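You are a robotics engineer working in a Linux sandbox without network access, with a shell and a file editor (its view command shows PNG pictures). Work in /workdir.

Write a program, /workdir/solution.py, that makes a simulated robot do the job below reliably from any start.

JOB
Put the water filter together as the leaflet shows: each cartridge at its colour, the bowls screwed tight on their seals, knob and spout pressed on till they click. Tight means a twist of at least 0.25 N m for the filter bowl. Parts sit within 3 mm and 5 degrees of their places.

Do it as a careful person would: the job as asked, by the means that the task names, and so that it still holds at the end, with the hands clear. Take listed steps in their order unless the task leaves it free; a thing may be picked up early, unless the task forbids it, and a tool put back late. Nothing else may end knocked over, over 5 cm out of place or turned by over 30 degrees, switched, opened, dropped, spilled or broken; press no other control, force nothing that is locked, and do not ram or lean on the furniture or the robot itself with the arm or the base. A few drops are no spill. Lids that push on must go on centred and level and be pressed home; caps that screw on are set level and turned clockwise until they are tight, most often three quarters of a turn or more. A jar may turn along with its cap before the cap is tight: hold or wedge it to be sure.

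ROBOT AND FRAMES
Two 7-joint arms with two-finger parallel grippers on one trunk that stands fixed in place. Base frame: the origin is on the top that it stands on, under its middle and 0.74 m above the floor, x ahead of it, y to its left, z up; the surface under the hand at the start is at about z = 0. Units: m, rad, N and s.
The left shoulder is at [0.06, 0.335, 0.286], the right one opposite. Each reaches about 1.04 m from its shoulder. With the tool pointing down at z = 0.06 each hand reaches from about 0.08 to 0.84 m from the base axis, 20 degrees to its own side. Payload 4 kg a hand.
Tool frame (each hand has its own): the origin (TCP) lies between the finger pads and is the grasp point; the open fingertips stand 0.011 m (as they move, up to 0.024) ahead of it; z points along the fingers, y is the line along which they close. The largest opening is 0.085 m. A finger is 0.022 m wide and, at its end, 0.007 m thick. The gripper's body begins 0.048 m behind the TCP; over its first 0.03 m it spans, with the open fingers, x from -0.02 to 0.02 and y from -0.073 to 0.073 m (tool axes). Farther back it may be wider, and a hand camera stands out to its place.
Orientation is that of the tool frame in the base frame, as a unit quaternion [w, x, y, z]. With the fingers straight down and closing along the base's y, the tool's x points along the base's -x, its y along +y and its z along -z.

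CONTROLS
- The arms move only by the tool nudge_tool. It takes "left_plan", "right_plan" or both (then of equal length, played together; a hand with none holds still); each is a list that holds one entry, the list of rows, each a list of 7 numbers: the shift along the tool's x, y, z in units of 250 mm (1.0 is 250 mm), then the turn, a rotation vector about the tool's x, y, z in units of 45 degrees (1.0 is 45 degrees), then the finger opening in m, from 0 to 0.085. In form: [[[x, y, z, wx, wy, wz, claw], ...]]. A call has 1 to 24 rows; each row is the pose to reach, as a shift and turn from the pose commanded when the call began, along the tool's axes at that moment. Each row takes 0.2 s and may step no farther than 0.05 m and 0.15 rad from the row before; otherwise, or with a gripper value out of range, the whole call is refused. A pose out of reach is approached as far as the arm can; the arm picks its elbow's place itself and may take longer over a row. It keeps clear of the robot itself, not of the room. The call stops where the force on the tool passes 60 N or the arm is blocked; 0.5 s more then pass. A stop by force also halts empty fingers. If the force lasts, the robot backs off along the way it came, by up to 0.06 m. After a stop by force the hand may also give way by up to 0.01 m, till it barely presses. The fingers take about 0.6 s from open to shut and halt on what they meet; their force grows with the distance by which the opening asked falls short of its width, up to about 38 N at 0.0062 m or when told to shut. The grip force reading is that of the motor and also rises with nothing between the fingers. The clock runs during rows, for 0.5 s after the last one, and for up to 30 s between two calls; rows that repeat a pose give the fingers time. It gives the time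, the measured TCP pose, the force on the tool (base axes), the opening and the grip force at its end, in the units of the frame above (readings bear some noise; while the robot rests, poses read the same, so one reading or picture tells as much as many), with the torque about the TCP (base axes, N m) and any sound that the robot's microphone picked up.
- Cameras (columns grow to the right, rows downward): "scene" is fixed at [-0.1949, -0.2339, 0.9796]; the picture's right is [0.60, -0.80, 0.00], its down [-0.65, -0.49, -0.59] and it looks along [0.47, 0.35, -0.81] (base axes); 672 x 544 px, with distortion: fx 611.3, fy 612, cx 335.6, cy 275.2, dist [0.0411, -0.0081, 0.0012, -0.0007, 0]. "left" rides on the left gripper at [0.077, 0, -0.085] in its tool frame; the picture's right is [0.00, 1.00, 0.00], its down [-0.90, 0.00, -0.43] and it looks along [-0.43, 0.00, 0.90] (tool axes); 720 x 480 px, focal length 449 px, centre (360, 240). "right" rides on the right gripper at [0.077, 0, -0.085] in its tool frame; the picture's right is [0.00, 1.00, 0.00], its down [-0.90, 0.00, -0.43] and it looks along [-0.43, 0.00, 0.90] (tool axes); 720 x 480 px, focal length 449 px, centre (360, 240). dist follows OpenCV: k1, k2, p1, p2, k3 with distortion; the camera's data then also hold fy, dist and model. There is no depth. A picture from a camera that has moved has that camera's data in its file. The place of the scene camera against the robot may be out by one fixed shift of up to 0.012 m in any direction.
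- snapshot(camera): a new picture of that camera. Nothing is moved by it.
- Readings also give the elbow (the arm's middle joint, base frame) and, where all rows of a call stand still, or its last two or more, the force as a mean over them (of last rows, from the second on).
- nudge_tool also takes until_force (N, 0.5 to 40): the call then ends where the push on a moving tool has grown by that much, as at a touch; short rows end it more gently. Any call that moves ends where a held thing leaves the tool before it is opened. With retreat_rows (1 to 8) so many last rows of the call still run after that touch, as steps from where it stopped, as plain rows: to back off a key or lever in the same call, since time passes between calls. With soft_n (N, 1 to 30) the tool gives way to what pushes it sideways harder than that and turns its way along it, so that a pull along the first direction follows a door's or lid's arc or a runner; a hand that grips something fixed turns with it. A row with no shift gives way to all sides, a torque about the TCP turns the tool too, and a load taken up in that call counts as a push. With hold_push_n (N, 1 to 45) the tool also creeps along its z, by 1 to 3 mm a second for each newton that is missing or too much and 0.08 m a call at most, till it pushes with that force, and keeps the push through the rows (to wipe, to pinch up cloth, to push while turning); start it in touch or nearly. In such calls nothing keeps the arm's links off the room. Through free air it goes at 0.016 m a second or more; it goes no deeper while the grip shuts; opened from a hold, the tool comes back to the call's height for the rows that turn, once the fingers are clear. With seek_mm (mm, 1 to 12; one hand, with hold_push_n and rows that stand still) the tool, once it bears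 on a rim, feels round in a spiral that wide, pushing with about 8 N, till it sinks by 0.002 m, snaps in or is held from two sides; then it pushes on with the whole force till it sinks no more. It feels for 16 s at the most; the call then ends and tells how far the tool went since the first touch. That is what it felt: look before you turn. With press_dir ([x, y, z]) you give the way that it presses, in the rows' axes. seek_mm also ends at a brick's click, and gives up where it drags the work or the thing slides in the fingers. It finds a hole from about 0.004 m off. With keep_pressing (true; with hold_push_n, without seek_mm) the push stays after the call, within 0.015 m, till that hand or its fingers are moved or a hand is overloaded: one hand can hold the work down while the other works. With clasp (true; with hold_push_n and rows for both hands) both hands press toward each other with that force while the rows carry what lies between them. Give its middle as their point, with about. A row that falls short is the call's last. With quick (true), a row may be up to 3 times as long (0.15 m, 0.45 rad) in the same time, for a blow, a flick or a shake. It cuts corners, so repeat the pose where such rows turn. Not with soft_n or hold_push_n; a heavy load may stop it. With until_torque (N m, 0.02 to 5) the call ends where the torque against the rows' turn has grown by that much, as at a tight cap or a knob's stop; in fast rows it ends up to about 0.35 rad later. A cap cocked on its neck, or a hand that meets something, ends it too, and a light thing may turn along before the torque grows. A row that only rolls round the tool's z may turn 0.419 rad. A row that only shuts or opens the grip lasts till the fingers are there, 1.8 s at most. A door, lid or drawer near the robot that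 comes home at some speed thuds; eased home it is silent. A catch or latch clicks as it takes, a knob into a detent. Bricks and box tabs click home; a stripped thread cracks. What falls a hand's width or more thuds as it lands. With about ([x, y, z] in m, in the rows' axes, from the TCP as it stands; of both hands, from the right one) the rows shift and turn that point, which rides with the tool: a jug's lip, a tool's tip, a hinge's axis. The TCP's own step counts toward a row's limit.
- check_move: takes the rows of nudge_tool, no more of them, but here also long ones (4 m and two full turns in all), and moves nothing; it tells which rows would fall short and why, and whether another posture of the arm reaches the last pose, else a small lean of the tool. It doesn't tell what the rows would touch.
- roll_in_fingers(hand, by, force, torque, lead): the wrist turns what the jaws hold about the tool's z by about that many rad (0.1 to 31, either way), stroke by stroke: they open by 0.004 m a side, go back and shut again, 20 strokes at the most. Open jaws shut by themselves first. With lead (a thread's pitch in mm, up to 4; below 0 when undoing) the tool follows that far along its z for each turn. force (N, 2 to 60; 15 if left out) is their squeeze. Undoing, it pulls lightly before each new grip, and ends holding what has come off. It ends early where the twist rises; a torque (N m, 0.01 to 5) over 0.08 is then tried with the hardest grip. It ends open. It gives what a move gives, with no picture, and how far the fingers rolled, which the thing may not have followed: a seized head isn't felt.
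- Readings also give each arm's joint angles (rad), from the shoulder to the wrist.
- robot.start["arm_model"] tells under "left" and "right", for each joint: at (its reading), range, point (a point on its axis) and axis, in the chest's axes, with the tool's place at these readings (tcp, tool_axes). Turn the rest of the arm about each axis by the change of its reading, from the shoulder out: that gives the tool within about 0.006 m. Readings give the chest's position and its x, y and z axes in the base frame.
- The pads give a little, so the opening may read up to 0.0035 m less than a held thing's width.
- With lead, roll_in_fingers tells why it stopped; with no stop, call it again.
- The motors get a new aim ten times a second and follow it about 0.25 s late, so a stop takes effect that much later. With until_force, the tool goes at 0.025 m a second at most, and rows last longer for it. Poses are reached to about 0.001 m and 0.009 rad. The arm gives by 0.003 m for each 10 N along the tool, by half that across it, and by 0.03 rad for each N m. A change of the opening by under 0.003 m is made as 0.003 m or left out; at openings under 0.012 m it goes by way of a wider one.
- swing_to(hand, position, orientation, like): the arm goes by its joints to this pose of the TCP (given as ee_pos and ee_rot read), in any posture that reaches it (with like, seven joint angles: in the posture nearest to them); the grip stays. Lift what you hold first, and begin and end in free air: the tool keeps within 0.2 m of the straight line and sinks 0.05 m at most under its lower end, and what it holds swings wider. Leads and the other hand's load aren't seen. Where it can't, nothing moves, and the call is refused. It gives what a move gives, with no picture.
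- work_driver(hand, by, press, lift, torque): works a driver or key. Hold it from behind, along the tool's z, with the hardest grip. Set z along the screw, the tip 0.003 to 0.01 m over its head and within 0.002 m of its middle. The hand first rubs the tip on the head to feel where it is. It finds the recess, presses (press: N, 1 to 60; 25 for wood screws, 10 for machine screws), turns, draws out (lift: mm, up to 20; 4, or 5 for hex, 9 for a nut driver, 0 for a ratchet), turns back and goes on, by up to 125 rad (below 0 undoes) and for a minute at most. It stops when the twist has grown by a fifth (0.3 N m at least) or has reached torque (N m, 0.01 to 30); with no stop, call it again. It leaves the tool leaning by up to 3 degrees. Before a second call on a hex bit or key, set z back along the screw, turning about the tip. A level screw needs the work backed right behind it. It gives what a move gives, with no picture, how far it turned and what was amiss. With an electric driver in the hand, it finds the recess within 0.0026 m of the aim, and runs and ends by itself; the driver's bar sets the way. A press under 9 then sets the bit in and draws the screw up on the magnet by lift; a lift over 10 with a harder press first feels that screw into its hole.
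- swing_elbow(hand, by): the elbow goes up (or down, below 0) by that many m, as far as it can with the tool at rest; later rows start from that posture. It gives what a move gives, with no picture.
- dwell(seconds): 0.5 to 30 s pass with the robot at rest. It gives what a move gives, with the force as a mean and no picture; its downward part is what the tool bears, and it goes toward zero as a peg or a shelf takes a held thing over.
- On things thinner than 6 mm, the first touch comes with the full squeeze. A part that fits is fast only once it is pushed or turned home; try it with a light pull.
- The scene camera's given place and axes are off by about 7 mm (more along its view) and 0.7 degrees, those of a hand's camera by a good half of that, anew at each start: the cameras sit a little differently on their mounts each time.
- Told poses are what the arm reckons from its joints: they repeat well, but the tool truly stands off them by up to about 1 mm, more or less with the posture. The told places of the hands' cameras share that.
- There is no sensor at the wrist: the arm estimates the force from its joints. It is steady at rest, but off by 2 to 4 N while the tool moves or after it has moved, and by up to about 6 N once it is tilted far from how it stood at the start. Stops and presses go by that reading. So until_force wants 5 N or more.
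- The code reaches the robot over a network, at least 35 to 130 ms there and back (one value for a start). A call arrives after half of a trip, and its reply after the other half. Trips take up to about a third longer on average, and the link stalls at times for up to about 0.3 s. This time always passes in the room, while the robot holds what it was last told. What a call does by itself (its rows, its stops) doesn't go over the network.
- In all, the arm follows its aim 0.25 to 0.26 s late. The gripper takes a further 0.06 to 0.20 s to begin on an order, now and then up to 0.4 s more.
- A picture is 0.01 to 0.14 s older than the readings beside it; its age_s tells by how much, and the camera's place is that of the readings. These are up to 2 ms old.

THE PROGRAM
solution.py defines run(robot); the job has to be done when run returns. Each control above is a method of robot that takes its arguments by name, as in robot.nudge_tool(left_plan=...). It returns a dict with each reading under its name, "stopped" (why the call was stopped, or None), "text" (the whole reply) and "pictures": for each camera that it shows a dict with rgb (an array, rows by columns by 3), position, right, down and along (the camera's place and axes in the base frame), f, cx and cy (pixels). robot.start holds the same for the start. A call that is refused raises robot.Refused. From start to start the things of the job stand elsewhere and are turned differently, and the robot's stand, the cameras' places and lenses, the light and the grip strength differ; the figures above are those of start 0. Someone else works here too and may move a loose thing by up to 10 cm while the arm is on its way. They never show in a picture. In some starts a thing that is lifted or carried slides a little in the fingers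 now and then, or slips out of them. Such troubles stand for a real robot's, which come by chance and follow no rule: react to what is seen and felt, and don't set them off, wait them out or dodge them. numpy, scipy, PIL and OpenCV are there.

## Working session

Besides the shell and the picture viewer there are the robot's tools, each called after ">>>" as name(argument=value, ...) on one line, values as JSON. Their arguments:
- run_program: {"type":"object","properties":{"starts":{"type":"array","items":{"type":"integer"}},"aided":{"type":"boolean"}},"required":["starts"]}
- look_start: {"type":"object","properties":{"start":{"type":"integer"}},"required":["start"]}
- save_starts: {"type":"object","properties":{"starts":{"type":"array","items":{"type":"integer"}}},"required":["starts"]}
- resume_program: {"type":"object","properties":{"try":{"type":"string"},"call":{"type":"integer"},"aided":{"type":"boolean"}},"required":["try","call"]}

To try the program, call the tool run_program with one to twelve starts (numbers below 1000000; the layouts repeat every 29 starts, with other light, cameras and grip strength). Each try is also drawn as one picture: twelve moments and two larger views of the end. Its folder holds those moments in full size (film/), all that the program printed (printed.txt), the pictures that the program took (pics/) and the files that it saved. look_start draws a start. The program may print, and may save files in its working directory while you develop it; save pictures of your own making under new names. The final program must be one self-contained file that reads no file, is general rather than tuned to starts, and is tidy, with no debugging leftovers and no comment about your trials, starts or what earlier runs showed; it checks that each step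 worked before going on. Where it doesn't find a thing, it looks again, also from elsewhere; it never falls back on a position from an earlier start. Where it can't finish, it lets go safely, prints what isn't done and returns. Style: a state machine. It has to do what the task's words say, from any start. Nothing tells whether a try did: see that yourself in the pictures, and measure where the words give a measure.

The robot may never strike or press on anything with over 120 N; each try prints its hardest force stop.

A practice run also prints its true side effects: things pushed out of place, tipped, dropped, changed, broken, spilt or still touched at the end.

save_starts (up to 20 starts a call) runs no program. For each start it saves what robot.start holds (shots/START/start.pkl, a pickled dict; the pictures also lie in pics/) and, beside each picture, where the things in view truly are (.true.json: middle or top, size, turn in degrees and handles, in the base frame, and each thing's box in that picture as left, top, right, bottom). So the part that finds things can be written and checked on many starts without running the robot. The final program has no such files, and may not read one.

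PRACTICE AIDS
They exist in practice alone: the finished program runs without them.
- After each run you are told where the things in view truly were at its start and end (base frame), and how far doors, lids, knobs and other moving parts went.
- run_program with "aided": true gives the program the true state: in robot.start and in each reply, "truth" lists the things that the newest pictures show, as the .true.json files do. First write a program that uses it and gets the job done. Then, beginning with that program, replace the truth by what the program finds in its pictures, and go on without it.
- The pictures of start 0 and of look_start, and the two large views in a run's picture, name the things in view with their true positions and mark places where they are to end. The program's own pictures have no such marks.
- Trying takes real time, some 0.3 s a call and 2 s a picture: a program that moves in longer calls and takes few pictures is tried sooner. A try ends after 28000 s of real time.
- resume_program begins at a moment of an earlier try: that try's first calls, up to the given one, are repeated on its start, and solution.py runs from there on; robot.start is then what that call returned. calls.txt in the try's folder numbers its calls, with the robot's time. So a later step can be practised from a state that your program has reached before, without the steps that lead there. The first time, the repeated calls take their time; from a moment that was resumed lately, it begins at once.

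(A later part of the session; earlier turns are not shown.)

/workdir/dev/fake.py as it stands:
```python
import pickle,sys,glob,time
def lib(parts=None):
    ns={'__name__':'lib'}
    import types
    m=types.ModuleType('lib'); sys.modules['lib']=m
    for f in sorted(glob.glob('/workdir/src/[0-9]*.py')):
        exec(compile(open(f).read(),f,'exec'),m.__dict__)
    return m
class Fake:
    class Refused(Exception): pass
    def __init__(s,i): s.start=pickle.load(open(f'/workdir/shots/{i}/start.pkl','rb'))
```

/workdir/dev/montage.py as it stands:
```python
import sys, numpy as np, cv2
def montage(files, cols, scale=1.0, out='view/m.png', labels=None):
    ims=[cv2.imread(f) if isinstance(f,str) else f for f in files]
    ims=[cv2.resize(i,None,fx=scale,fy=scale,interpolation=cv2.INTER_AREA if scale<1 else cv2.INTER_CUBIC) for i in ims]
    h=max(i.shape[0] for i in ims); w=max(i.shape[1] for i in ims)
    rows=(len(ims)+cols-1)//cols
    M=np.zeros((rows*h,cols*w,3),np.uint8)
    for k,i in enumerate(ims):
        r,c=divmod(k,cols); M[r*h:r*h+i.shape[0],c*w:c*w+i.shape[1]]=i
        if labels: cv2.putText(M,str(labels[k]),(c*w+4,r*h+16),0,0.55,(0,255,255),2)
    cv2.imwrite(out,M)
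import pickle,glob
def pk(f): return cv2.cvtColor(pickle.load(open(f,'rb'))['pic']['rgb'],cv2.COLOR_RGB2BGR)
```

```bash
cd /workdir && cat src/60_job*
```

```text
# ---------------------------------------------------------------- the job

SURVEY = [((0.36, 0.33, 0.62), (0.3, 0.36, 0.0)), ((0.36, 0.08, 0.58), (0.3, 0.0, 0.0)),
          ((0.5, 0.2, 0.62), (0.62, 0.12, 0.0)), ((0.45, 0.3, 0.6), (0.6, 0.45, 0.0))]
TIGHT = 0.55
MOST_TRIES = 12


class Step:
    """One line of the leaflet: a kind of part and its place on the head."""

    def __init__(self, name, kind, place):
        self.name, self.kind, self.place = name, kind, place
        self.part, self.done, self.tries = None, False, 0


class Job:
    """A state machine: each state is a method that returns the next one. A setback leads to recover."""

    def __init__(self, robot):
        self.rig = Rig(robot)
        self.arms = list(self.rig.arms.values())
        self.scene = Scene(self.rig)
        self.views, self.heads, self.steps, self.unseen = [], {}, [], None
        self.step = self.move = None
        self.setbacks = 0

    def run(self):
        state = self.survey
        while state:
            try:
                state = state()
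            except Setback as setback:
                print(f"Setback in {state.__name__}: {setback}.")
                self.setbacks += 1
                if isinstance(setback, Slip):
                    self.step.part.lose(origin(self.move.arm.tool) * [1, 1, 0])
                state = self.recover if self.setbacks < 60 else self.finish

    # ------------------------------------------------------------ getting about

    def park(self, arm):
        """Puts an arm up and out of the other's way."""
        solids, outward = self.scene.solids(), np.sign(arm.chain.shoulder[1])
        for bearing, reach, height in ((1.4, 0.32, 0.48), (0.7, 0.32, 0.52), (0.0, 0.3, 0.6), (-0.3, 0.3, 0.6)):
            rest = pose(arm.chain.shoulder * [1, 1, 0], spin(outward * bearing)) @ pose([reach, 0, height], spin(np.pi) @ DOWNWARD)
            if not arm.parked and arm.hand_gap(rest, solids) > 0.02:
                arm.parked = arm.travel(rest, solids)

    def go(self, arm, goal, without=None):
        self.park(arm.other)
        if not arm.travel(goal, self.scene.solids(without)):
            raise Setback(f"the {arm.name} hand has no clear way")

    def look(self, arms, target, distance, slant_wanted, earlier=(), variety=0.0):
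        """A picture of a point by the first arm that can take one, from another side than the earlier ones."""
        solids = self.scene.solids()
        cameras, slants, spans = viewpoints(target, distance)
        wish = 2 * np.abs(slants - slant_wanted) + 2 * (spans / distance - 1)
        sights = unit(origin(cameras) - target)
        if earlier:
            aside = [np.arccos(np.clip(sights @ unit(origin(view.camera) - target), -1, 1)) for view in earlier]
            turned = [apart(cameras, view.camera)[1] for view in earlier]
            wish += 4 * ramp(np.min(aside, axis=0), 0.5, 0.0) + variety * ramp(np.min(turned, axis=0), 1.2, 0.0)
        hiding = [solid for solid in solids + MAST if solid.distance(target) > 0.012 and solid.bound < 0.5]
        lines = target + sights[:, None] * np.linspace(0.04, distance, 8)[:, None]
        wish += 4 * ramp(clearance(lines, 0.0, hiding), 0.03, 0.0)
        tools = cameras @ inverse(CAMERA_MOUNT)
        for arm in arms:
            strain, postures = arm.strain(tools[:, None], solids, FULL_OPENING, arm.load, margin=0.02)
            cost = wish + strain + 0.2 * np.abs(postures - arm.joints).sum(axis=1)
            for i in np.argsort(cost)[:min(6, np.isfinite(cost).sum())]:
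                self.park(arm.other)
                arm.opening = FULL_OPENING
                if arm.travel(tools[i], solids):
                    return arm.snapshot()
        raise Setback("no camera can be brought to see the place")

    def handiest(self, *points):
        """The arms, the one that reaches the points more easily first."""
        return sorted(self.arms, key=lambda arm: 0.06 * arm.parked + max(
            abs(norm((point - arm.chain.shoulder)[:2]) - 0.36) for point in points))

    def withdraw(self, arm, height):
        """Lifts a hand straight up, or else back along its fingers."""
        if arm.tool[2, 3] < height:
            solids, rise = self.scene.solids(self.step and self.step.part), height - arm.tool[2, 3]
            for goal in (raised(arm.tool, rise), backed(arm.tool, min(rise, 0.08))):
                path = between(arm.tool, goal, np.linspace(0.0, 1.0, 6))
                gaps = arm.hand_gap(path, solids)
                if gaps.min() > min(gaps[0], 0.004) - 0.002 and arm.passable(path):
                    arm.slide(goal)
                    return

    def spot(self, arm, height=0.0):
        """The present step's place on the head, as this arm measures it."""
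        return self.heads[arm] @ pose(self.step.place + height * UP)

    # ------------------------------------------------------------ states that take stock

    def survey(self):
        """Pictures from high up, until they show the head and the leaflet."""
        scene, arms = self.scene, sorted(self.arms, key=lambda arm: -abs(arm.tool[1, 3]))
        scene.head = scene.leaflet = None
        for number, stop in enumerate(SURVEY):
            for arm in arms:
                side = [1, np.sign(arm.chain.shoulder[1]), 1]
                if number:
                    arm.other.travel(camera_over(*(np.array(SURVEY[0]) * side * [1, -1, 1])), scene.solids())
                if arm.travel(camera_over(*(np.array(stop) * side)), scene.solids()):
                    self.views.append(arm.snapshot())
                if number and (head := find_head(self.views)) is not None:
                    scene.head, scene.leaflet = head, find_leaflet(self.views, head)
                    if scene.leaflet is not None:
                        return self.calibrate
        raise Setback("the head and the leaflet were not both found")

    def calibrate(self):
        """Each hand looks at the head from several sides, which tells where it is and how the camera sits."""
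        for arm in sorted(self.arms, key=lambda arm: abs(arm.tool[1, 3])):
            views = []
            for x, tilt in ((0.04, 0.1), (0.13, 0.35), (-0.04, 0.35), (0.1, 0.35), (0.0, 0.35)):
                views.append(self.look([arm], carry(self.scene.head, [x, 0.0, 0.05]), 0.29, tilt, views, variety=3.0))
            arm.lens, head = pose(), fit(views[:1], HEAD_STAGES, self.scene.head, FLAT_PLAY)[0]
            for _ in range(2):
                head, share = fit(views, HEAD_STAGES, pose(origin(head) * [1, 1, 0], head[:3, :3]),
                                  [0.01, 0.01, 0.0002, 0.0, 0.0, 0.03], calibrate=True)
            if share < 0.7:
                raise Setback(f"the {arm.name} camera's pictures of the head don't agree")
            self.heads[arm] = self.scene.head = head
            self.views += views
        colours = neck_colours(self.views, self.scene.head)
        if colours is None:
            raise Setback("the necks' colours can't be told")
        necks = sorted(colours, key=lambda colour: -norm(carry(self.scene.head, colours[colour])))
        self.steps = [Step(f"{kind.name} at the {colour} neck", kind, colours[colour])
                      for kinds in ([SEAL] * 3, [CARTRIDGES[colour] for colour in necks], [BOWL] * 3)
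                      for kind, colour in zip(kinds, necks)]
        self.steps += [Step("knob", KNOB, STEM), Step("spout", SPOUT, SOCKET)]
        self.scene.update(self.views)
        self.unseen = self.scene.cells()
        for view in self.views:
            self.unseen = self.unseen[~view.shows(self.unseen, 0.06)]
        return self.search

    def search(self):
        """Looks over the table until every part is known, first where a lost one was last."""
        scene, fresh = self.scene, self.unseen is None
        for slant_wanted in (0.1, 0.5, 0.3):
            unseen, self.unseen = scene.cells() if self.unseen is None else self.unseen, None
            while scene.lost() and len(unseen):
                hint = next((part.last_place for part in scene.lost() if part.last_place is not None), origin(scene.head))
                company = (norm(unseen[:, None] - unseen) < 0.15).sum(axis=1)
                target = hint if fresh else unseen[np.argmax(company - 45 * norm(unseen - hint))]
                unseen, fresh = unseen[norm(unseen - target) > 0.08], False
                try:
                    view = self.look(self.handiest(target), target, 0.4, slant_wanted)
                except Setback:
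                    continue
                unseen = unseen[~view.shows(unseen, 0.06)]
                scene.update([view])
        return self.finish if scene.lost() else self.choose

    def choose(self):
        """Takes up the first step that is not done, with the nearest loose part of its kind."""
        if self.scene.lost():
            return self.search
        self.step = step = next((step for step in self.steps if not step.done), None)
        if step is None or step.tries >= MOST_TRIES:
            return self.finish
        step.tries += 1
        if step.part is None:
            place = carry(self.scene.head, step.place)
            step.part = min((part for part in self.scene.parts if part.kind is step.kind and not part.seated),
                            key=lambda part: norm(part.middle - place))
        return self.check if step.part.seated else self.examine

    def examine(self):
        """Measures the part from two sides."""
        scene, part, kind = self.scene, self.step.part, self.step.kind
        arms, views = self.handiest(part.middle, carry(scene.head, self.step.place)), []
        for tilt in (0.2, 0.6):
            views.append(self.look(arms, part.middle, 0.24 + kind.length / 2, tilt, views))
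            scene.update(views[-1:])
            if scene.lost():
                return self.search
        clutter = scene.clutter(kind)
        frame, share = refit(views, kind, part.frame, 0.006, clutter)
        if kind not in (SEAL, SPOUT):
            rested, rested_share = refit(views, kind, part.frame, 0.006, clutter, resting=True)
            frame, share = (rested, rested_share) if rested_share > share - 0.12 else (frame, share)
        if share < 0.4:
            part.frame = frame
            raise Setback(f"the two pictures of the {kind.name} don't agree")
        part.frame = right_way_up(views, kind, frame)
        if kind in (SEAL, SPOUT):
            board, share = fit_board(views, scene.board)
            scene.board = board if share > 0.5 else scene.board
        return self.loosen if kind is SEAL and scene.on_boss(part.frame) else self.plan

    # ------------------------------------------------------------ states that move a part

    def approach(self, arm, frame, grasp, opening):
        """Brings the open fingers round a part, after a last look at it; returns its frame."""
        part, kind = self.step.part, self.step.kind
        arm.opening = opening
        self.go(arm, backed(frame @ grasp, APPROACH[-1]))
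        view, clutter = arm.snapshot(), self.scene.clutter(kind)
        if in_sight(view, kind, frame, clutter) > 0.35:
            seen, share = refit([view], kind, frame, 0.004, clutter, resting=True)
            if share < 0.35 or norm(origin(seen) - origin(frame)) > 0.005:
                raise Setback(f"the {kind.name} is not where it was")
            frame = part.frame = shifted(frame, carry(seen, kind.middle) - carry(frame, kind.middle))
        arm.settle(backed(frame @ grasp, APPROACH[-1] - 0.01))
        if arm.feel(frame @ grasp) > 0.004:
            raise Setback(f"the fingers met something on their way to the {kind.name}")
        return frame

    def loosen(self):
        """A seal hugs its boss too closely to be pinched, so it is first rocked half off."""
        part = self.step.part
        flat = pose(origin(part.frame) * [1, 1, 0] + SHOULDER * UP)
        paths, costs = prying(flat, self.scene.board)
        poses = np.concatenate([paths, backed(paths[:, 0], APPROACH), raised(paths[:, -1:], 0.04)], axis=1)
        solids, options = self.scene.solids(part), []
        for arm in self.arms:
            strain, postures = arm.strain(poses, solids, 0.07)
            cost = costs + strain + 0.1 * np.abs(postures - arm.joints).sum(axis=1) + 0.4 * arm.parked
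            options += [(cost[i], arm, paths[i]) for i in np.flatnonzero(np.isfinite(cost))]
        if not options:
            raise Setback("no hand can get at the seal")
        _, arm, path = min(options, key=lambda option: option[0])
        grasp = inverse(flat) @ path[0]
        path = self.approach(arm, flat, grasp, 0.07) @ inverse(flat) @ path
        arm.settle(path[0])
        arm.grip(0.063)
        arm.grip(0.055)
        arm.nudge(path[1:])
        arm.grip(0.068)
        arm.slide(raised(arm.tool, 0.04))
        part.frame = path[-1] @ inverse(grasp)
        return self.examine

    def plan(self):
        """Finds a move onto the head, or else one to a place from which there is such a move."""
        step, scene = self.step, self.scene
        handling, solids = HANDLING[step.kind], scene.solids(step.part)
        drop = handling.entry + 0.018 - handling.seat[2, 3]
        seats = scene.head @ pose(step.place) @ SPINS @ handling.seat
        final = scene.head @ pose(step.place) @ GOOSENECK[None] @ handling.seat if step.kind is SPOUT else seats

        def onto_head(frame):
            return moves(self.arms, step.kind, frame, final, drop, solids, 3.0)

        def by_the_way():
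            if step.kind is SPOUT:
                yield from itertools.islice(moves(self.arms, step.kind, step.part.frame, seats, drop, solids), 6)
            for spot in scene.free_spots(step.part, 6):
                for frame in shifted(step.kind.stagings, spot):
                    ways = list(itertools.islice(moves(self.arms, step.kind, step.part.frame, alike(step.kind, frame), 0.05, solids), 2))
                    if ways and next(onto_head(frame), None):
                        yield from ways

        for self.move in itertools.chain(itertools.islice(onto_head(step.part.frame), 12), by_the_way()):
            if self.has_way(self.move, solids):
                return self.pick
        raise Setback(f"no hand can bring the {step.kind.name} to its place")

    def has_way(self, move, solids):
        """Whether the hand would get to the part, and on with it."""
        arm, handling = move.arm, HANDLING[self.step.kind]
        hover = backed(move.source @ move.grasp, APPROACH[-1])
        lifted, over = raised(move.source @ move.grasp, move.lift), raised(move.target @ move.grasp, move.drop)
        opening, arm.opening, posture = arm.opening, handling.opening, arm.joints
        try:
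            for start, goal, load in ((arm.tool, hover, NO_LOAD), (lifted, over, held_balls(self.step.kind, move.grasp))):
                arm.load, posture = load, arm.chain.follow(posture, start[None, None])[0][0, 0]
                posture = arm.way(start, posture, goal, solids)
                if posture is None:
                    return False
            return True
        finally:
            arm.opening, arm.load = opening, NO_LOAD

    def pick(self):
        move, kind = self.move, self.step.kind
        arm, handling = move.arm, HANDLING[kind]
        frame = self.approach(arm, move.source, move.grasp, handling.opening)
        arm.grip(max(handling.width - 0.009, 0.0))
        if abs(arm.width - handling.width) > 0.0035:
            raise Setback(f"the fingers closed to {arm.width:.3f} m, which is not the {kind.name}")
        move.grasp = inverse(frame) @ arm.tool
        arm.load = held_balls(kind, move.grasp)
        lifted = raised(arm.tool, move.lift)
        arm.arrive(arm.slide(lifted, 0.015), lifted)
        return self.bring

    def bring(self):
        move, kind, arm = self.move, self.step.kind, self.move.arm
        if self.on_head(move.target):
            move.target = self.heads[arm] @ inverse(self.scene.head) @ move.target
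        self.go(arm, raised(move.target @ move.grasp, move.drop), self.step.part)
        if abs(arm.width - HANDLING[kind].width) > 0.0035:
            arm.load = NO_LOAD
            raise Slip(f"the {kind.name} is no longer in the fingers")
        return self.lower

    def on_head(self, frame):
        return norm((origin(frame) - carry(self.scene.head, self.step.place))[:2]) < 0.01

    def lower(self):
        """Measures how the part sits in the fingers, lowers it until it rests, and lets go."""
        move, part, kind, arm = self.move, self.step.part, self.step.kind, self.move.arm
        for _ in range(3):
            view = arm.snapshot()
            move.grasp = inverse(fit_in_hand(view, kind, arm.tool @ inverse(move.grasp))) @ arm.tool
            goal = move.target @ move.grasp
            arm.settle(raised(goal, move.drop - 0.008))
            high = arm.feel(raised(goal, -0.012)) - 0.012
            if high < 0.005:
                break
            arm.settle(raised(goal, move.drop))
        else:
            raise Setback(f"the {kind.name} does not go down into its place")
        part.frame, part.seated = move.target, self.on_head(move.target)
        if kind is SPOUT and part.seated:
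            part.seated = apart(move.target, self.spot(arm) @ GOOSENECK)[1] < 0.05 and move.grasp[2, 3] > 0.11
            if part.seated:
                self.press(arm)
        self.let_go(arm)
        return self.check if part.seated else self.choose

    def let_go(self, arm):
        arm.load = NO_LOAD
        arm.grip(HANDLING[self.step.kind].opening + 0.005 * (self.step.kind is SEAL))
        arm.slide(backed(arm.tool, APPROACH[-1]), 0.02)

    # ------------------------------------------------------------ states that make a part fast

    def check(self):
        """Sees that the part sits at its place; one that doesn't is loose again, or lost."""
        step, part, kind = self.step, self.step.part, self.step.kind
        if kind is BOWL:
            return self.screw
        home = self.scene.head @ pose(step.place + HANDLING[kind].home * UP) @ GOOSENECK
        view = self.look(self.handiest(origin(home)), carry(home, kind.middle), 0.21 + kind.length / 2, 0.3)
        home = self.spot(view.arm, HANDLING[kind].home) @ GOOSENECK
        frame, share = refit([view], kind, home, 0.003)
        if share > 0.45 and norm(origin(frame) - origin(home)) < 0.0045 and slant(frame) < 0.1:
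            part.frame, step.done = home, kind is not KNOB
            return self.snap_on if kind is KNOB else self.choose
        part.lose(origin(home))
        raise Setback(f"the {step.name} does not sit right")

    def over_place(self, height, opening):
        """Brings a hand upright over the step's place, to that height of its TCP; returns the arm and its pose."""
        solids, options = self.scene.solids(), []
        for arm in self.arms:
            tools = self.spot(arm, height) @ SPINS @ pose(axes=DOWNWARD)
            strain, postures = arm.strain(raised(tools[:, None], np.array([0.0, -0.01, 0.03])),
                                          self.scene.solids(self.step.part), opening)
            cost = strain + 0.15 * np.abs(postures - arm.joints).sum(axis=1) + 0.2 * np.abs(postures[:, 6]) + 0.6 * arm.parked
            options += [(cost[i], arm, tools[i]) for i in np.flatnonzero(np.isfinite(cost))]
        for _, arm, tool in sorted(options, key=lambda option: option[0])[:8]:
            self.park(arm.other)
            arm.opening = opening
            if arm.travel(raised(tool, 0.03), solids):
                return arm, tool
        raise Setback(f"no hand gets upright over the {self.step.name}")

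    def top_at(self, arm, tool, expected):
        """Feels with the shut fingertips for the top of what is at the step's place."""
        level = self.spot(arm)[2, 3] + fingertip(0.0)
        arm.settle(raised(tool, level + expected + 0.016 - tool[2, 3]))
        arm.grip(0.0)
        arm.feel(raised(tool, level + expected - 0.008 - tool[2, 3]))
        return arm.tool[2, 3] - level

    def screw(self):
        """Turns the bowl down from above until it is tight, and feels that it has gone all the way."""
        step, handling = self.step, HANDLING[BOWL]
        arm, tool = self.over_place(handling.seat[2, 3] + 0.089, handling.opening + 0.006)
        if arm.feel(tool) > 0.004:
            step.part.lose()
            raise Setback("the fingers don't get round the bowl")
        tight = False
        for _ in range(4):
            reply = arm.command("roll_in_fingers", hand=arm.name, by=12, force=20, torque=TIGHT, lead=3)
            if tight := "twist" in str(reply["stopped"]):
                break
        arm.opening = handling.opening
        arm.slide(raised(arm.tool, 0.045))
        home = handling.home + BOWL.length
        top = self.top_at(arm, pose(origin(tool), spin(heading(-axis(arm.tool, 0))) @ DOWNWARD), home)
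        arm.slide(raised(arm.tool, 0.03))
        if not tight or abs(top - home) > 0.0022:
            raise Setback(f"the {step.name} is not tight, its top stands {top - home:.4f} m high")
        step.part.frame, step.done = self.spot(arm, handling.home), True
        return self.choose

    def press(self, arm):
        """Pushes straight down, harder and harder, until the part clicks home."""
        clicks = self.rig.clicks
        down = (inverse(arm.tool)[:3, :3] @ -UP).tolist()
        for force in (12, 18, 24, 30, 37, 45, 45):
            arm.nudge(np.tile(arm.tool, (5, 1, 1)), hold_push_n=force, press_dir=down)
            if self.rig.clicks > clicks:
                return
        raise Setback(f"the {self.step.name} did not click")

    def snap_on(self):
        home = HANDLING[KNOB].home + KNOB.length
        arm, tool = self.over_place(home + fingertip(0.0) + 0.012, 0.0)
        if abs(self.top_at(arm, tool, home) - home) > 0.004:
            self.step.part.lose()
            raise Setback("the knob is not on its stem")
        self.press(arm)
        arm.slide(raised(arm.tool, 0.04))
        self.step.done = True
        return self.choose

    # ------------------------------------------------------------ states that end something

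    def recover(self):
        """Puts down what is held, gets the hands up, and goes on from what is known."""
        for arm in self.arms:
            if len(arm.load):
                self.put_down(arm)
            elif not arm.parked and self.step:
                arm.grip(max(arm.opening, HANDLING[self.step.kind].opening))
            self.withdraw(arm, 0.2)
        return self.choose if self.steps else self.survey

    def put_down(self, arm):
        """Sets the held part on a bare place of the table, as it hangs in the hand."""
        part, kind = self.step.part, self.step.kind
        if not part.seated:
            held = arm.tool @ inverse(self.move.grasp)
            lowest = min(ball[2] - radius for ball, radius in zip(carry(held, kind.balls()[:, :3]), kind.balls()[:, 3]))
            for spot in self.scene.free_spots(part, 8):
                goal = shifted(arm.tool, spot - carry(held, kind.middle) * [1, 1, 0] - lowest * UP)
                if arm.travel(raised(goal, 0.03), self.scene.solids(part)):
                    arm.feel(raised(goal, -0.015))
                    break
            part.lose(origin(arm.tool) * [1, 1, 0])
        self.let_go(arm)

    def finish(self):
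        """Gets the hands clear and tells what is left."""
        for arm in self.arms:
            try:
                if len(arm.load):
                    self.put_down(arm)
                self.withdraw(arm, 0.2)
                self.park(arm)
            except Setback as setback:
                print(f"The {arm.name} hand stays where it is: {setback}.")
        undone = [step.name for step in self.steps if not step.done] if self.steps else ["the whole assembly"]
        undone += [f"finding the {part.kind.name}" for part in self.scene.lost() if self.steps]
        print("Not done: " + ", ".join(undone) + "." if undone else "The water filter is put together.")


def run(robot):
    Job(robot).run()
```

```bash
cd /workdir && cat dev/hooks.py dev/data.py dev/kin.py; ls runs | tail -8; ls runs/026_start116 runs/026_start116/pics | head -80
```

```text
# ======== development hooks
import pickle as _pk, functools as _ft, time as _tm, traceback as _tb
_S={'n':0,'truth':[],'job':None,'state':'','meta':[]}
def _log(*a): print('%6.1f'%_S['job'].rig.reading['clock'],*a,flush=True)
def _mm(v,d=1): return (np.asarray(v)*1000).round(d).tolist()
def _err(kind,frame):
    c=carry(frame,[0.0285,0,0.0755] if kind is SPOUT else kind.middle)
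    tt=[t for t in _S['truth'] if kind.name in t['name']]
    if not tt: return 'at %s tilt %.0f'%(_mm(c,0),np.degrees(slant(frame)))
    t=min(tt,key=lambda t:norm(c-t['centre']))
    s='err %s tilt %.0f/%s'%(_mm(c-t['centre']),np.degrees(slant(frame)),t['tilt'])
    if kind is BOWL and 60<t['tilt']<120: s+=' yawerr %.0f'%np.degrees(wrap(heading(axis(frame))-np.radians(t['yaw']-90)))
    if kind is SPOUT: s+=' yawerr %.0f'%np.degrees(wrap(heading(axis(frame,0))-np.radians(t['yaw']-90)))
    return s
_cmd=Arm.command
def _command(self,control,**k):
    r=_cmd(self,control,**k)
    if control=='snapshot':
        _S['truth']=r.get('truth') or []; p=r['pictures'][self.name]; j=_S['job']
        _S['meta'].append(dict(hand=self.name,pic={a:b for a,b in p.items() if a!='rgb'},truth=_S['truth'],state=_S['state'],lens=self.lens,step=j.step and j.step.name,
            grasp=j.move and j.move.grasp,heads={a.name:h for a,h in j.heads.items()},leaflet=j.scene.leaflet,board=j.scene.board,parts=[(q.kind.name,q.frame,q.seated) for q in j.scene.parts],
            last={a:b for a,b in self.rig.reading.items() if a not in('pictures','text','truth','arm_model')}))
        _pk.dump(_S['meta'],open('meta.pkl','wb'))
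    elif control=='roll_in_fingers': _log('  roll',r.get('fingers rolled'),r.get('stopped'),'z',_mm(self.tool[2,3]),r.get('heard',''))
    elif control=='nudge_tool':
        if 'hold_push_n' in k: _log('  push',k['hold_push_n'],'z',_mm(self.tool[2,3]),r[self.name+'_contact_force'],r.get('heard',''),r['stopped'] or '')
        elif r.get('heard') or 'out of reach' in r['text'] or (r['stopped'] and 'as much as' not in r['stopped']): _log('  !!',r.get('heard',''),r['stopped'],'reach' if 'out of reach' in r['text'] else '')
    elif control=='check_move' and 'fall short' in r['text']: _log('  check_move:',r['text'][:160].replace('\n',' '))
    return r
Arm.command=_command
def _wrap(name):
    f=getattr(Job,name)
    @_ft.wraps(f)
    def g(self):
        _S['job']=self; _S['state']=name; t=_tm.process_time()
        if name not in('choose',): _log(name,'[%s]'%(self.step and self.step.name) if name in('examine','screw','snap_on') else '','#%d'%len(_S['meta']))
        r=f(self)
        if name=='calibrate':
            for a in self.arms: _log('  ',a.name,'head',_mm(origin(self.heads[a])),np.degrees(heading(axis(self.heads[a],0))).round(2),'lens',_mm(origin(a.lens)),_mm(turn_vector(a.lens[:3,:3])))
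        if name in('calibrate','search'): _log('   lost',[p.kind.name for p in self.scene.lost()])
        if name=='examine' and self.step.part.frame is not None: _log('  ',_err(self.step.kind,self.step.part.frame))
        if name=='plan':
            m=self.move; _log('  ',m.arm.name,'hold',_mm(origin(m.grasp),0),'tilt %.0f'%np.degrees(np.arctan2(-m.grasp[0,2],-m.grasp[2,2])),'on head' if self.on_head(m.target) else 'STAGING %s'%_mm(origin(m.target),0),'cpu %.1f'%(_tm.process_time()-t))
        if name=='pick': _log('   width',self.move.arm.width,self.move.arm.squeeze)
        return r
    setattr(Job,name,g)
for _n in ('survey','calibrate','search','choose','examine','loosen','plan','pick','bring','lower','check','screw','snap_on','recover','finish'): _wrap(_n)
_fih=fit_in_hand
def fit_in_hand(view,kind,frame):
    r=_fih(view,kind,frame); _log('   hand: expected',_err(kind,frame),'fitted',_err(kind,r)); return r
_feel=Arm.feel
def _f(self,goal,*a,**k):
    r=_feel(self,goal,*a,**k); _log('   feel short %.1f z %.1f'%(r*1000,self.tool[2,3]*1000)); return r
Arm.feel=_f
_refit=refit
def refit(views,kind,frame,reach,*a,**k):
    r=_refit(views,kind,frame,reach,*a,**k)
    if reach<0.0065: _log('   refit',len(views),'share %.2f moved %.1f'%(r[1],1000*norm(origin(r[0])-origin(frame))),_err(kind,r[0]))
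    return r
_run=run
def run(robot):
    _pk.dump({k:v for k,v in robot.start.items() if k!='pictures'},open('start.pkl','wb'))
    _run(robot)
import sys,glob,pickle,os,time; sys.path.insert(0,'/workdir/dev')
from fake import lib,Fake
from montage import montage
m=lib(); globals().update({k:v for k,v in m.__dict__.items() if not k.startswith('__')})
def rig_of(start):
    class R: 
        class Refused(Exception): pass
    r=R(); r.start=start; return Rig(r)
def rig_for(d):
    n=int(d.rstrip('/').split('start')[-1]); f=d+'/start.pkl'
    return rig_of(pickle.load(open(f if os.path.exists(f) else '/workdir/shots/%d/start.pkl'%(n%29),'rb')))
def load(rig,f):
    D=pickle.load(open(f,'rb')); hand='left' if f[-7]=='l' else 'right'
    rig.reading={**rig.reading,**D['last']}
    v=View(D['pic'],rig.arms[hand]); v.truth=D.get('truth') or []; v.raw=D['pic']['rgb']; v.name=f.split('/')[-1][:-4]
    return v
def bgr(v): return cv2.cvtColor(v.raw,cv2.COLOR_RGB2BGR)
def layers(v,solids=()):
    L=v.layers; im=np.zeros(v.raw.shape,np.float32)
    for k,c in (('red',(0,0,255)),('green',(0,255,0)),('blue',(255,0,0)),('grey',(130,130,130))): im+=L[k][...,None]*np.array(c,np.float32)
    c=v.clear(solids); im[c==0]=im[c==0]*.5+np.array([70,0,70]); return np.clip(im,0,255).astype(np.uint8)
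def dots(im,uv,col=(255,0,255),sc=1):
    for u in np.reshape(uv,(-1,2)):
        if np.all(np.abs(u)<5000): cv2.circle(im,(int(round((u[0]+.5)*sc-.5)),int(round((u[1]+.5)*sc-.5))),0 if sc==1 else 1,col,-1)
    return im
def run_views(d,which=None):
    """views of a logged try, with the final lenses"""
    d=glob.glob('/workdir/runs/'+d+'*')[0]; r=rig_for(d); M=pickle.load(open(d+'/meta.pkl','rb'))
    files=sorted([f for f in glob.glob(d+'/pics/*.png') if not os.path.basename(f).startswith('000_')],key=lambda f:int(os.path.basename(f).split('_')[0]))
    assert len(files)>=len(M),(len(files),len(M))
    for x in M: r.arms[x['hand']].lens=x['lens']
    for i,(x,f) in enumerate(zip(M,files)):
        if which is None or (which(x) if callable(which) else i in which):
            r.reading={**r.reading,**x['last']}; rgb=cv2.cvtColor(cv2.imread(f),cv2.COLOR_BGR2RGB)
            v=View({**x['pic'],'rgb':rgb},r.arms[x['hand']]); v.raw=rgb; v.truth=x['truth']; v.meta=x; v.name='%s#%d'%(d.split('/')[-1],i); v.index=i
            yield v
# kinematic stand-in for the robot: planning checks only
from data import *
import json
class Kin:
    class Refused(Exception): pass
    def __init__(s,i):
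        s.start=pickle.load(open(f'/workdir/shots/{i}/start.pkl','rb')); s.r={k:v for k,v in s.start.items() if k!='pictures'}; s.r['stopped']=None; s.r['text']=''
        s.ch={h:Chain(s.start['arm_model'][h],pose(s.start['chest position'],np.array(s.start['chest axes']).T)) for h in HANDS}
        for h in HANDS: s.put(h,np.array(s.r[h+'_joint angles']))
        s.start=dict(s.r)
    def put(s,h,q):
        T=s.ch[h].forward(q[None])[0][0]; s.r[h+'_joint angles']=q; s.r[h+'_ee_pos']=origin(T); s.r[h+'_ee_rot']=np.roll(Rotation.from_matrix(T[:3,:3]).as_quat(),1)
    def go(s,k,move):
        h='left' if 'left_plan' in k else 'right'; rows=np.array(k[h+'_plan'][0]); q=s.r[h+'_joint angles']; T=s.ch[h].forward(q[None])[0][0]
        P=T@pose(rows[:,:3]*.25,turn(rows[:,3:6]*np.pi/4)); Q,short=s.ch[h].follow(q,P[None]); bad=short.max()>.003 or (np.minimum(Q-s.ch[h].low,s.ch[h].high-Q).min()<0)
        if move:
            d,a=apart(np.concatenate([T[None],P[:-1]]),P)
            if len(rows)>24 or d.max()>.0501 or a.max()>.1501: raise s.Refused('rows %d %.3f %.3f'%(len(rows),d.max(),a.max()))
            s.put(h,Q[0,-1]); s.r[h+'_grip_width']=max(rows[-1,6],s.width if rows[-1,6]<s.width else 0); s.r['clock']+=.2*len(rows)+.6
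        return {**s.r,'text':('out of reach' if move else 'fall short') if bad else ''}
    width=0
    def nudge_tool(s,**k):
        r=s.go(k,True)
        if 'hold_push_n' in k: r['heard']='snap'
        return r
    def check_move(s,**k): return {'text':s.go(k,False)['text']}
    def roll_in_fingers(s,**k): return {**s.r,'stopped':'twist'}
025_start114
025_start115
025_start88
025_start90
025_start93
025_start97
026_start116
026_start117
runs/026_start116:
calls.txt
film
film.png
meta.pkl
pics
printed.txt
solution.py
start.pkl

runs/026_start116/pics:
000_left.json
000_left.png
000_right.json
000_right.png
000_scene.json
000_scene.png
005_left.json
005_left.png
010_right.json
010_right.png
015_left.json
015_left.png
021_left.json
021_left.png
025_left.json
025_left.png
030_left.json
030_left.png
035_left.json
035_left.png
038_left.json
038_left.png
046_right.json
046_right.png
049_right.json
049_right.png
053_right.json
053_right.png
056_right.json
056_right.png
060_right.json
060_right.png
068_left.json
068_left.png
072_left.json
072_left.png
```

```bash
cd /workdir && cat runs/026_start116/printed.txt | head -40; cat runs/026_start117/printed.txt | head -40; cat runs/026_start117/calls.txt | cut -c1-140 | head -90; cat dev/fake.py
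```

```text
   0.0 survey  #0
  16.3 calibrate  #3
  69.0    left head [394.4, 241.2, 0.0] -90.02 lens [0.8, -0.1, -7.2] [-2.5, -0.7, -3.1]
  69.0    right head [393.4, 239.8, -0.0] -89.99 lens [0.1, -2.3, 0.4] [-14.8, 5.2, -1.3]
  69.0    lost []
  69.0 search  #13
  69.0    lost []
  69.0 examine [seal at the white neck] #13
 114.7    refit 2 share 0.80 moved 1.1 err [-1.1, 0.9, 0.1] tilt 1/0
 114.7    err [-1.1, 0.9, 0.1] tilt 1/0
 114.7 loosen  #15
Traceback (most recent call last):
  File "solution.py", line 1857, in run
    _run(robot)
    ~~~~^^^^^^^
  File "solution.py", line 1793, in run
    Job(robot).run()
    ~~~~~~~~~~~~~~^^
  File "solution.py", line 1361, in run
    state = state()
  File "solution.py", line 1831, in g
    r=f(self)
  File "solution.py", line 1563, in loosen
    path = self.approach(arm, flat, grasp, 0.07) @ inverse(flat) @ path
           ~~~~~~~~~~~~~^^^^^^^^^^^^^^^^^^^^^^^^
  File "solution.py", line 1536, in approach
    self.go(arm, backed(frame @ grasp, APPROACH[-1]))
    ~~~~~~~^^^^^^^^^^^^^^^^^^^^^^^^^^^^^^^^^^^^^^^^^^
  File "solution.py", line 1381, in go
    if not arm.travel(goal, self.scene.solids(without)):
           ~~~~~~~~~~^^^^^^^^^^^^^^^^^^^^^^^^^^^^^^^^^^
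  File "solution.py", line 489, in travel
    for path, _ in itertools.islice(planner(self.tool, self.joints, goal, around), 4):
                   ~~~~~~~~~~~~~~~~^^^^^^^^^^^^^^^^^^^^^^^^^^^^^^^^^^^^^^^^^^^^^^^^^^
  File "solution.py", line 441, in routes
    flat = np.concatenate([self.chain.arcs(start, goal, long_roll, progress) for long_roll in (0, 1)])
Traceback (most recent call last):
  File "solution.py", line 1857, in run
    _run(robot)
    ~~~~^^^^^^^
  File "solution.py", line 1793, in run
    Job(robot).run()
    ~~~~~~~~~~~~~~^^
  File "solution.py", line 1361, in run
    state = state()
  File "solution.py", line 1831, in g
    r=f(self)
  File "solution.py", line 1563, in loosen
    path = self.approach(arm, flat, grasp, 0.07) @ inverse(flat) @ path
           ~~~~~~~~~~~~~^^^^^^^^^^^^^^^^^^^^^^^^
  File "solution.py", line 1536, in approach
    self.go(arm, backed(frame @ grasp, APPROACH[-1]))
    ~~~~~~~^^^^^^^^^^^^^^^^^^^^^^^^^^^^^^^^^^^^^^^^^^
  File "solution.py", line 1381, in go
    if not arm.travel(goal, self.scene.solids(without)):
           ~~~~~~~~~~^^^^^^^^^^^^^^^^^^^^^^^^^^^^^^^^^^
  File "solution.py", line 489, in travel
    for path, _ in itertools.islice(planner(self.tool, self.joints, goal, around), 4):
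                   ~~~~~~~~~~~~~~~~^^^^^^^^^^^^^^^^^^^^^^^^^^^^^^^^^^^^^^^^^^^^^^^^^^
  File "solution.py", line 441, in routes
    flat = np.concatenate([self.chain.arcs(start, goal, long_roll, progress) for long_roll in (0, 1)])
1 0.2 s check_move
2 3.2 s nudge_tool
3 6.2 s nudge_tool
4 6.3 s snapshot
5 6.7 s check_move
6 9.9 s nudge_tool
7 13.0 s nudge_tool
8 13.1 s snapshot
9 13.3 s check_move
10 14.1 s nudge_tool
11 14.3 s check_move
12 16.5 s nudge_tool
13 16.6 s snapshot
14 17.5 s check_move
15 21.1 s nudge_tool
16 26.6 s check_move
17 29.0 s nudge_tool
18 29.2 s snapshot
19 29.5 s check_move
20 32.4 s nudge_tool
21 32.5 s snapshot
22 32.8 s check_move
23 35.6 s nudge_tool
24 35.7 s snapshot
25 41.3 s check_move
26 44.7 s nudge_tool
27 48.2 s nudge_tool
28 48.3 s snapshot
29 48.6 s check_move
30 50.2 s nudge_tool
31 50.3 s snapshot
32 72.2 s check_move
33 77.0 s nudge_tool
34 77.1 s snapshot
35 107.2 s check_move
36 110.8 s nudge_tool
37 110.9 s snapshot
38 141.0 s check_move
39 146.8 s nudge_tool
40 146.9 s snapshot
41 168.2 s check_move
42 171.2 s nudge_tool
43 171.3 s snapshot
44 187.3 s check_move
45 189.3 s nudge_tool
46 189.4 s snapshot
47 219.5 s check_move
48 221.1 s nudge_tool
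49 221.2 s snapshot
50 251.3 s check_move
51 256.2 s nudge_tool
52 256.3 s snapshot
53 256.7 s check_move
54 261.0 s nudge_tool
import pickle,sys,glob,time
def lib(parts=None):
    ns={'__name__':'lib'}
    import types
    m=types.ModuleType('lib'); sys.modules['lib']=m
    for f in sorted(glob.glob('/workdir/src/[0-9]*.py')):
        exec(compile(open(f).read(),f,'exec'),m.__dict__)
    return m
class Fake:
    class Refused(Exception): pass
    def __init__(s,i): s.start=pickle.load(open(f'/workdir/shots/{i}/start.pkl','rb'))
```

```bash
cd /workdir && cat dev/v4.py; cat dev/v2.py; ls shots/3 shots/3/pics; cat shots/3/pics/000_scene.true.json | head -c 3000; cat dev/geo0.py | head -70
```

```text
from data import *
import json
def shot_truth(n):
    T=[]
    for f in glob.glob('/workdir/shots/%d/pics/*.true.json'%(n%29)):
        t=json.load(open(f)); T+=t if isinstance(t,list) else t['things']
    return T
if __name__=='__main__':
  for d in sorted(glob.glob('/workdir/runs/025_*'+(sys.argv[1] if sys.argv[1:] else ''))):
    shown=[]
    n=int(d.split('start')[1]); r=rig_for(d); vs=[load(r,f) for f in sorted(glob.glob(d+'/s[012]_*.pkl'))]
    T={(t['name'],tuple(t['centre'])):t for t in shot_truth(n)+sum([v.truth for v in vs],[])}.values()
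    v4=[v for v in vs if v.name[1]!='1']
    t0=time.time(); H=find_head(v4); t1=time.time()
    if H is None: print(n,'NO HEAD'); continue
    for h in HANDS: Hh,q=fit([v for v in vs if v.arm.name==h],HEAD_STAGES,H,FLAT_PLAY,calibrate=True)
    H=Hh
    Lf=find_leaflet(v4,H); t2=time.time(); lt=[t for t in T if t['name']=='leaflet']
    out='%d head %s q%.2f %s'%(n,origin(H).round(3)[:2],q,[int(round(c[0]/.088)) for c in (neck_colours(v4,H) or {}).values()])
    if lt and Lf is not None: out+=' leaf rel %s err %s %.1f'%(carry(inverse(H),lt[0]['centre']).round(2)[:2],((origin(Lf)-lt[0]['centre'])*1000).round()[:2],np.degrees(wrap(heading(axis(Lf,0))-np.radians(lt[0]['yaw']))))
    else: out+=' leaf %s'%(Lf is not None)
    S=head_solids(H)+(leaflet_solids(Lf) if Lf is not None else [])
    for k in [SEAL,*CARTRIDGES.values(),BOWL,KNOB]:
        F=find_parts(v4,k,S); tt=[t for t in T if k.name in t['name']]
        out+=' |%s'%k.name[:5]
        for q,f in F:
            shown.append((k,f,q))
            e=min(norm(carry(f,k.middle)-t['centre']) for t in tt); out+=' %.2f:%.0f'%(q,e*1000)
        if k is SEAL:
            B=find_board(v4,[f for _,f in F]); bt=[t for t in T if 'board' in t['name']]
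            if bt: out+=' board %.0f %.0f'%(norm(carry(B,[.032,0,.016])-bt[0]['centre'])*1000,np.degrees(wrap(heading(axis(B,0))-np.radians(bt[0]['yaw']))))
    print(out,'t %.1f %.1f %.1f'%(t1-t0,t2-t1,time.time()-t2),flush=True)
    if sys.argv[1:]:
        ims=[]
        for v in v4:
            im=layers(v,S)
            for k,f,q in shown:
                _,px,nn,l=trace(v,k.outline,f[None]); dots(im,px[l>0],(0,255,255)); cv2.putText(im,'%s %.2f'%(k.name[:2],q),tuple(np.clip(px[0,0],-999,9999).astype(int).tolist()),0,.45,(255,255,0),1)
            ims.append(im)
        montage(ims,2,1,'/workdir/view/m.png')
from data import *
d='/workdir/runs/004_start0'; r=rig_for(d)
vs=[load(r,f) for f in sorted(glob.glob(d+'/head_l*.pkl'))]
def mk(rn=.0203,du=.088,st=(.175,-.027,.012,.042),so=(.175,.018,.0106,.056)):
    neck=lambda u,c:Turned([(0.0222,0.05),(rn,0.05),(rn,0.034)],48,creases=c,only=(1,),place=(u,0,0))
    near=[neck(u,()) for u in (-du,0,du)]; full=[neck(u,(1,)) for u in (-du,0,du)]
    disc=lambda u,v,r,z:Turned([(r,.034),(r,z),(0,z)],32,only=(1,),creases=(1,),place=(u,v,0))
    return near,full,full+[disc(*st),disc(*so)]
near,full,O=mk()
H0=pose([.3949+.004,.2396-.003,0],spin(np.radians(-91)))
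ST=[(near,'bright',.012),(near,'bright',.006),(full,'bright',.003),(O,None,.0012),(O,None,.001)]
for sub in (range(11),(0,3,6,9),(3,6,8,9),(0,2,7,10),(3,8,9)):
    vs[0].arm.lens=pose(); t=time.time()
    H,q=fit([vs[i] for i in sub],ST,H0,[.01,.01,.0005,0,0,.03],calibrate=True)
    print(round(time.time()-t,2),(origin(H)*1000).round(2),np.degrees(heading(axis(H,0))).round(2),round(q,2),(origin(vs[0].arm.lens)*1000).round(2),turn_vector(vs[0].arm.lens[:3,:3]).round(4))
vs[0].arm.lens=pose(); H,q=fit(vs,ST,H0,[.01,.01,.0005,0,0,.03],calibrate=True)
for o in O:
    F,q=fit(vs,[([o],None,.001)]*2,H,[.003,.003,.003,0,0,0]); print((origin(inverse(H)@F)*1000).round(2),round(q,2))
ims=[]
for v in vs[::2]:
    _,px,n,l=trace(v,O,H[None]); im=cv2.resize(bgr(v),None,fx=3,fy=3,interpolation=cv2.INTER_CUBIC); dots(im,px[l>0],sc=3)
    for u in (-.04,.15):
        c=(v.project(carry(H,[u,0,.04])[None])[0]*3).astype(int); c=np.clip(c,[260,160],[2160-260,1440-160]); ims.append(im[c[1]-160:c[1]+160,c[0]-260:c[0]+260])
montage(ims,4,0.75,'/workdir/view/m.png')
shots/3:
pics
start.pkl

shots/3/pics:
000_left.json
000_left.png
000_left.true.json
000_right.json
000_right.png
000_right.true.json
000_scene.json
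000_scene.png
000_scene.true.json
{"time_s": 0.0, "things": [{"name": "rubber seal", "centre": [0.292, 0.28, 0.023], "size": [0.059, 0.058, 0.005], "yaw": -94.0, "tilt": 0, "foot_top_z": [0.02, 0.025], "box": [196, 304, 231, 339]}, {"name": "white cartridge", "centre": [0.496, 0.353, 0.052], "size": [0.036, 0.034, 0.104], "yaw": 177.0, "tilt": 0, "foot_top_z": [0.0, 0.104], "box": [98, 218, 140, 254]}, {"name": "rubber seal", "centre": [0.286, 0.201, 0.023], "size": [0.059, 0.058, 0.005], "yaw": -94.0, "tilt": 0, "foot_top_z": [0.02, 0.025], "box": [239, 286, 272, 319]}, {"name": "green cartridge", "centre": [0.418, 0.454, 0.052], "size": [0.036, 0.034, 0.104], "yaw": -77.0, "tilt": 0, "foot_top_z": [0.0, 0.104], "box": [60, 288, 107, 319]}, {"name": "rubber seal", "centre": [0.28, 0.121, 0.023], "size": [0.059, 0.058, 0.005], "yaw": -94.0, "tilt": 0, "foot_top_z": [0.02, 0.025], "box": [281, 267, 315, 300]}, {"name": "black cartridge", "centre": [0.269, 0.413, 0.052], "size": [0.036, 0.034, 0.104], "yaw": -76.0, "tilt": 0, "foot_top_z": [0.0, 0.104], "box": [123, 357, 164, 382]}, {"name": "filter bowl", "centre": [0.153, 0.013, 0.028], "size": [0.058, 0.057, 0.107], "yaw": 107.0, "tilt": 90, "foot_top_z": [0.0, 0.057], "box": [355, 286, 421, 350]}, {"name": "filter bowl", "centre": [0.339, -0.086, 0.054], "size": [0.058, 0.057, 0.107], "yaw": -117.0, "tilt": 0, "foot_top_z": [0.0, 0.107], "box": [366, 172, 403, 222]}, {"name": "filter bowl", "centre": [0.253, -0.19, 0.028], "size": [0.058, 0.057, 0.107], "yaw": -80.0, "tilt": 90, "foot_top_z": [0.0, 0.057], "box": [425, 182, 487, 246]}, {"name": "spout", "centre": [0.272, 0.017, 0.086], "size": [0.017, 0.074, 0.151], "yaw": -4.0, "tilt": 2, "foot_top_z": [0.009, 0.163], "box": [331, 232, 374, 270]}, {"name": "tap knob",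 "centre": [0.191, 0.088, 0.013], "size": [0.028, 0.028, 0.025], "yaw": 166.0, "tilt": 0, "foot_top_z": [0.0, 0.025], "box": [330, 311, 346, 329]}, {"name": "leaflet", "centre": [0.654, 0.239, 0.133], "size": [0.42, 0.193, 0.265], "yaw": -87.0, "tilt": 0, "foot_top_z": [0.0, 0.265], "box": [-11, -5, 271, 239]}, {"name": "parts board", "centre": [0.284, 0.169, 0.016], "size": [0.3, 0.072, 0.032], "yaw": -94.0, "tilt": 0, "foot_top_z": [0.0, 0.032], "box": [188, 246, 357, 350]}]}import sys,glob,pickle,numpy as np,cv2
sys.path.insert(0,'/workdir/dev')
from base import *
from scipy.ndimage import map_coordinates
from scipy.optimize import least_squares
class V:
    def __init__(s,f):
        d=pickle.load(open(f,'rb')); p=d['pic']; s.name=f[-7:-4]; s.h='left' if s.name[0]=='l' else 'right'
        s.rgb=p['rgb']; s.c0=p['position']; R=np.array([p['right'],p['down'],p['along']]).T; u,_,w=np.linalg.svd(R); s.R0=u@w; s.f=p['f']; s.cx=p['cx']; s.cy=p['cy']
        s.tp=np.array(d['last'][s.h+'_ee_pos']); s.tR=Rq(d['last'][s.h+'_ee_rot']); s.last=d['last']
        s.g=cv2.GaussianBlur(s.rgb.astype(np.float32),(0,0),0.7)
        s.set(np.zeros(7))
    def set(s,k):
        s.c=s.c0+s.R0@k[:3]; s.R=s.R0@Rv(k[3:6]); s.ff=s.f*(1+k[6])
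    def proj(s,X):
        Y=(X-s.c)@s.R; return np.stack([Y[...,0]/Y[...,2]*s.ff+s.cx-0.5,Y[...,1]/Y[...,2]*s.ff+s.cy-0.5],-1)
    def ray(s,u,v): return unit(s.R@np.array([(u+.5-s.cx)/s.ff,(v+.5-s.cy)/s.ff,1]))
    def onz(s,u,v,z): d=s.ray(u,v); return s.c+d*(z-s.c[2])/d[2]
def circ(c,r,n=48):
    a=np.arange(n)*2*np.pi/n; e=np.stack([np.cos(a),np.sin(a),0*a],1); t=np.stack([-np.sin(a),np.cos(a),0*a],1)
    return np.asarray(c)+r*e,e
def finger(uv): return (uv[:,1]>285)&((uv[:,0]<215)|(uv[:,0]>500))
def measure(v,X,E,reach,sign,chan=None):
    T=np.cross([0,0,1.],E)
    uv=v.proj(X); t=v.proj(X+T*1e-4)-uv; t/=np.linalg.norm(t,axis=1)[:,None]; n=np.stack([t[:,1],-t[:,0]],1)
    n*=np.sign(((v.proj(X+E*1e-4)-uv)*n).sum(1))[:,None]
    s=np.arange(-reach-1,reach+1.01,0.5); P=uv[:,None,None]+s[None,:,None,None]*n[:,None,None]+np.array([-1,0,1.])[None,None,:,None]*t[:,None,None]
    img=v.g.mean(2) if chan is None else v.g@np.array(chan,np.float32)
    pr=map_coordinates(img,[P[...,1],P[...,0]],order=1,mode='nearest').mean(2)
    g=(pr[:,2:]-pr[:,:-2]); g=g*sign if sign else np.abs(g); ss=s[1:-1]
    k=np.clip(g.argmax(1),1,len(ss)-2); i=np.arange(len(k)); a,b,c=g[i,k-1],g[i,k],g[i,k+1]
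    off=ss[k]+0.5*np.clip(0.5*(a-c)/np.minimum(a-2*b+c,-1e-6),-1,1)
    ok=(b>5)&(b>=a)&(b>=c)&~finger(uv)&(uv[:,0]>4)&(uv[:,0]<715)&(uv[:,1]>4)&(uv[:,1]<475)
    return uv+off[:,None]*n,n,ok
def draw(v,pts,sc=2,base=None):
    im=cv2.resize(cv2.cvtColor(v.rgb,cv2.COLOR_RGB2BGR),None,fx=sc,fy=sc,interpolation=cv2.INTER_CUBIC)
    for X in pts:
        for u in v.proj(X):
            if np.all(np.abs(u)<2000): cv2.circle(im,(int(round((u[0]+.5)*sc-.5)),int(round((u[1]+.5)*sc-.5))),1,(255,0,255),-1)
    return im
def tri(obs):
    A=np.zeros((3,3));b=np.zeros(3)
    for v,u,w in obs:
        d=v.ray(u,w);M=np.eye(3)-np.outer(d,d);A+=M;b+=M@v.c
    return np.linalg.solve(A,b)
KL=np.array([0.0003,0.0046,-0.0053,-0.0036,0.0019,-0.0034,0])
def load(pat,k=KL):
    vs=[V(f) for f in sorted(glob.glob(pat),key=lambda f:f[-6:])]
    for v in vs: v.c0=v.tp+v.tR@np.array([0.0768,0,-0.0841]); v.set(k)
    return vs
def fitc(vs,c,sign,chan=None,side=0,fixxy=False,reaches=(4,3,2,2),fixz=False):
    c=np.array(c,float)/1000
    for reach in reaches:
        M=[]
        for v in vs:
            X,E=circ(c[:3],c[3],72); uv,n,ok=measure(v,X,E,reach,sign,chan)
            if side: ok&=(((v.c-X)*E).sum(1)*side>0)
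            M.append((v,E[ok],uv[ok],n[ok]))
        w=np.array([1e5*fixxy+5,1e5*fixxy+5,5+1e5*fixz,5]); c0=c.copy()
        r=least_squares(lambda c:np.concatenate([((v.proj(c[:3]+c[3]*E)-uv)*n).sum(1) for v,E,uv,n in M]+[(c-c0)*w]),c,loss='cauchy',f_scale=0.5,x_scale=1e-3); c=r.x
    return (c*1000).round(2),len(r.fun),np.median(np.abs(r.fun)).round(2)
def rect(v,o,a,b,ra,rb,res=0.0002,grid=0.01):
    """picture of the plane o + s a + t b"""
    s=np.arange(ra[0],ra[1],res); t=np.arange(rb[1],rb[0],-res)
    uv=v.proj(np.asarray(o)+s[None,:,None]*np.asarray(a)+t[:,None,None]*np.asarray(b)).astype(np.float32)
    im=cv2.remap(cv2.cvtColor(v.rgb,cv2.COLOR_RGB2BGR),uv[...,0],uv[...,1],cv2.INTER_CUBIC)
    for x in np.arange(np.ceil(ra[0]/grid),ra[1]/grid):
        for y in np.arange(np.ceil(rb[0]/grid),rb[1]/grid):
            cv2.circle(im,(int(round((x*grid-ra[0])/res)),int(round((rb[1]-y*grid)/res))),2 if (x==0 or y==0) else 1,(255,255,0),-1)
    return im
```

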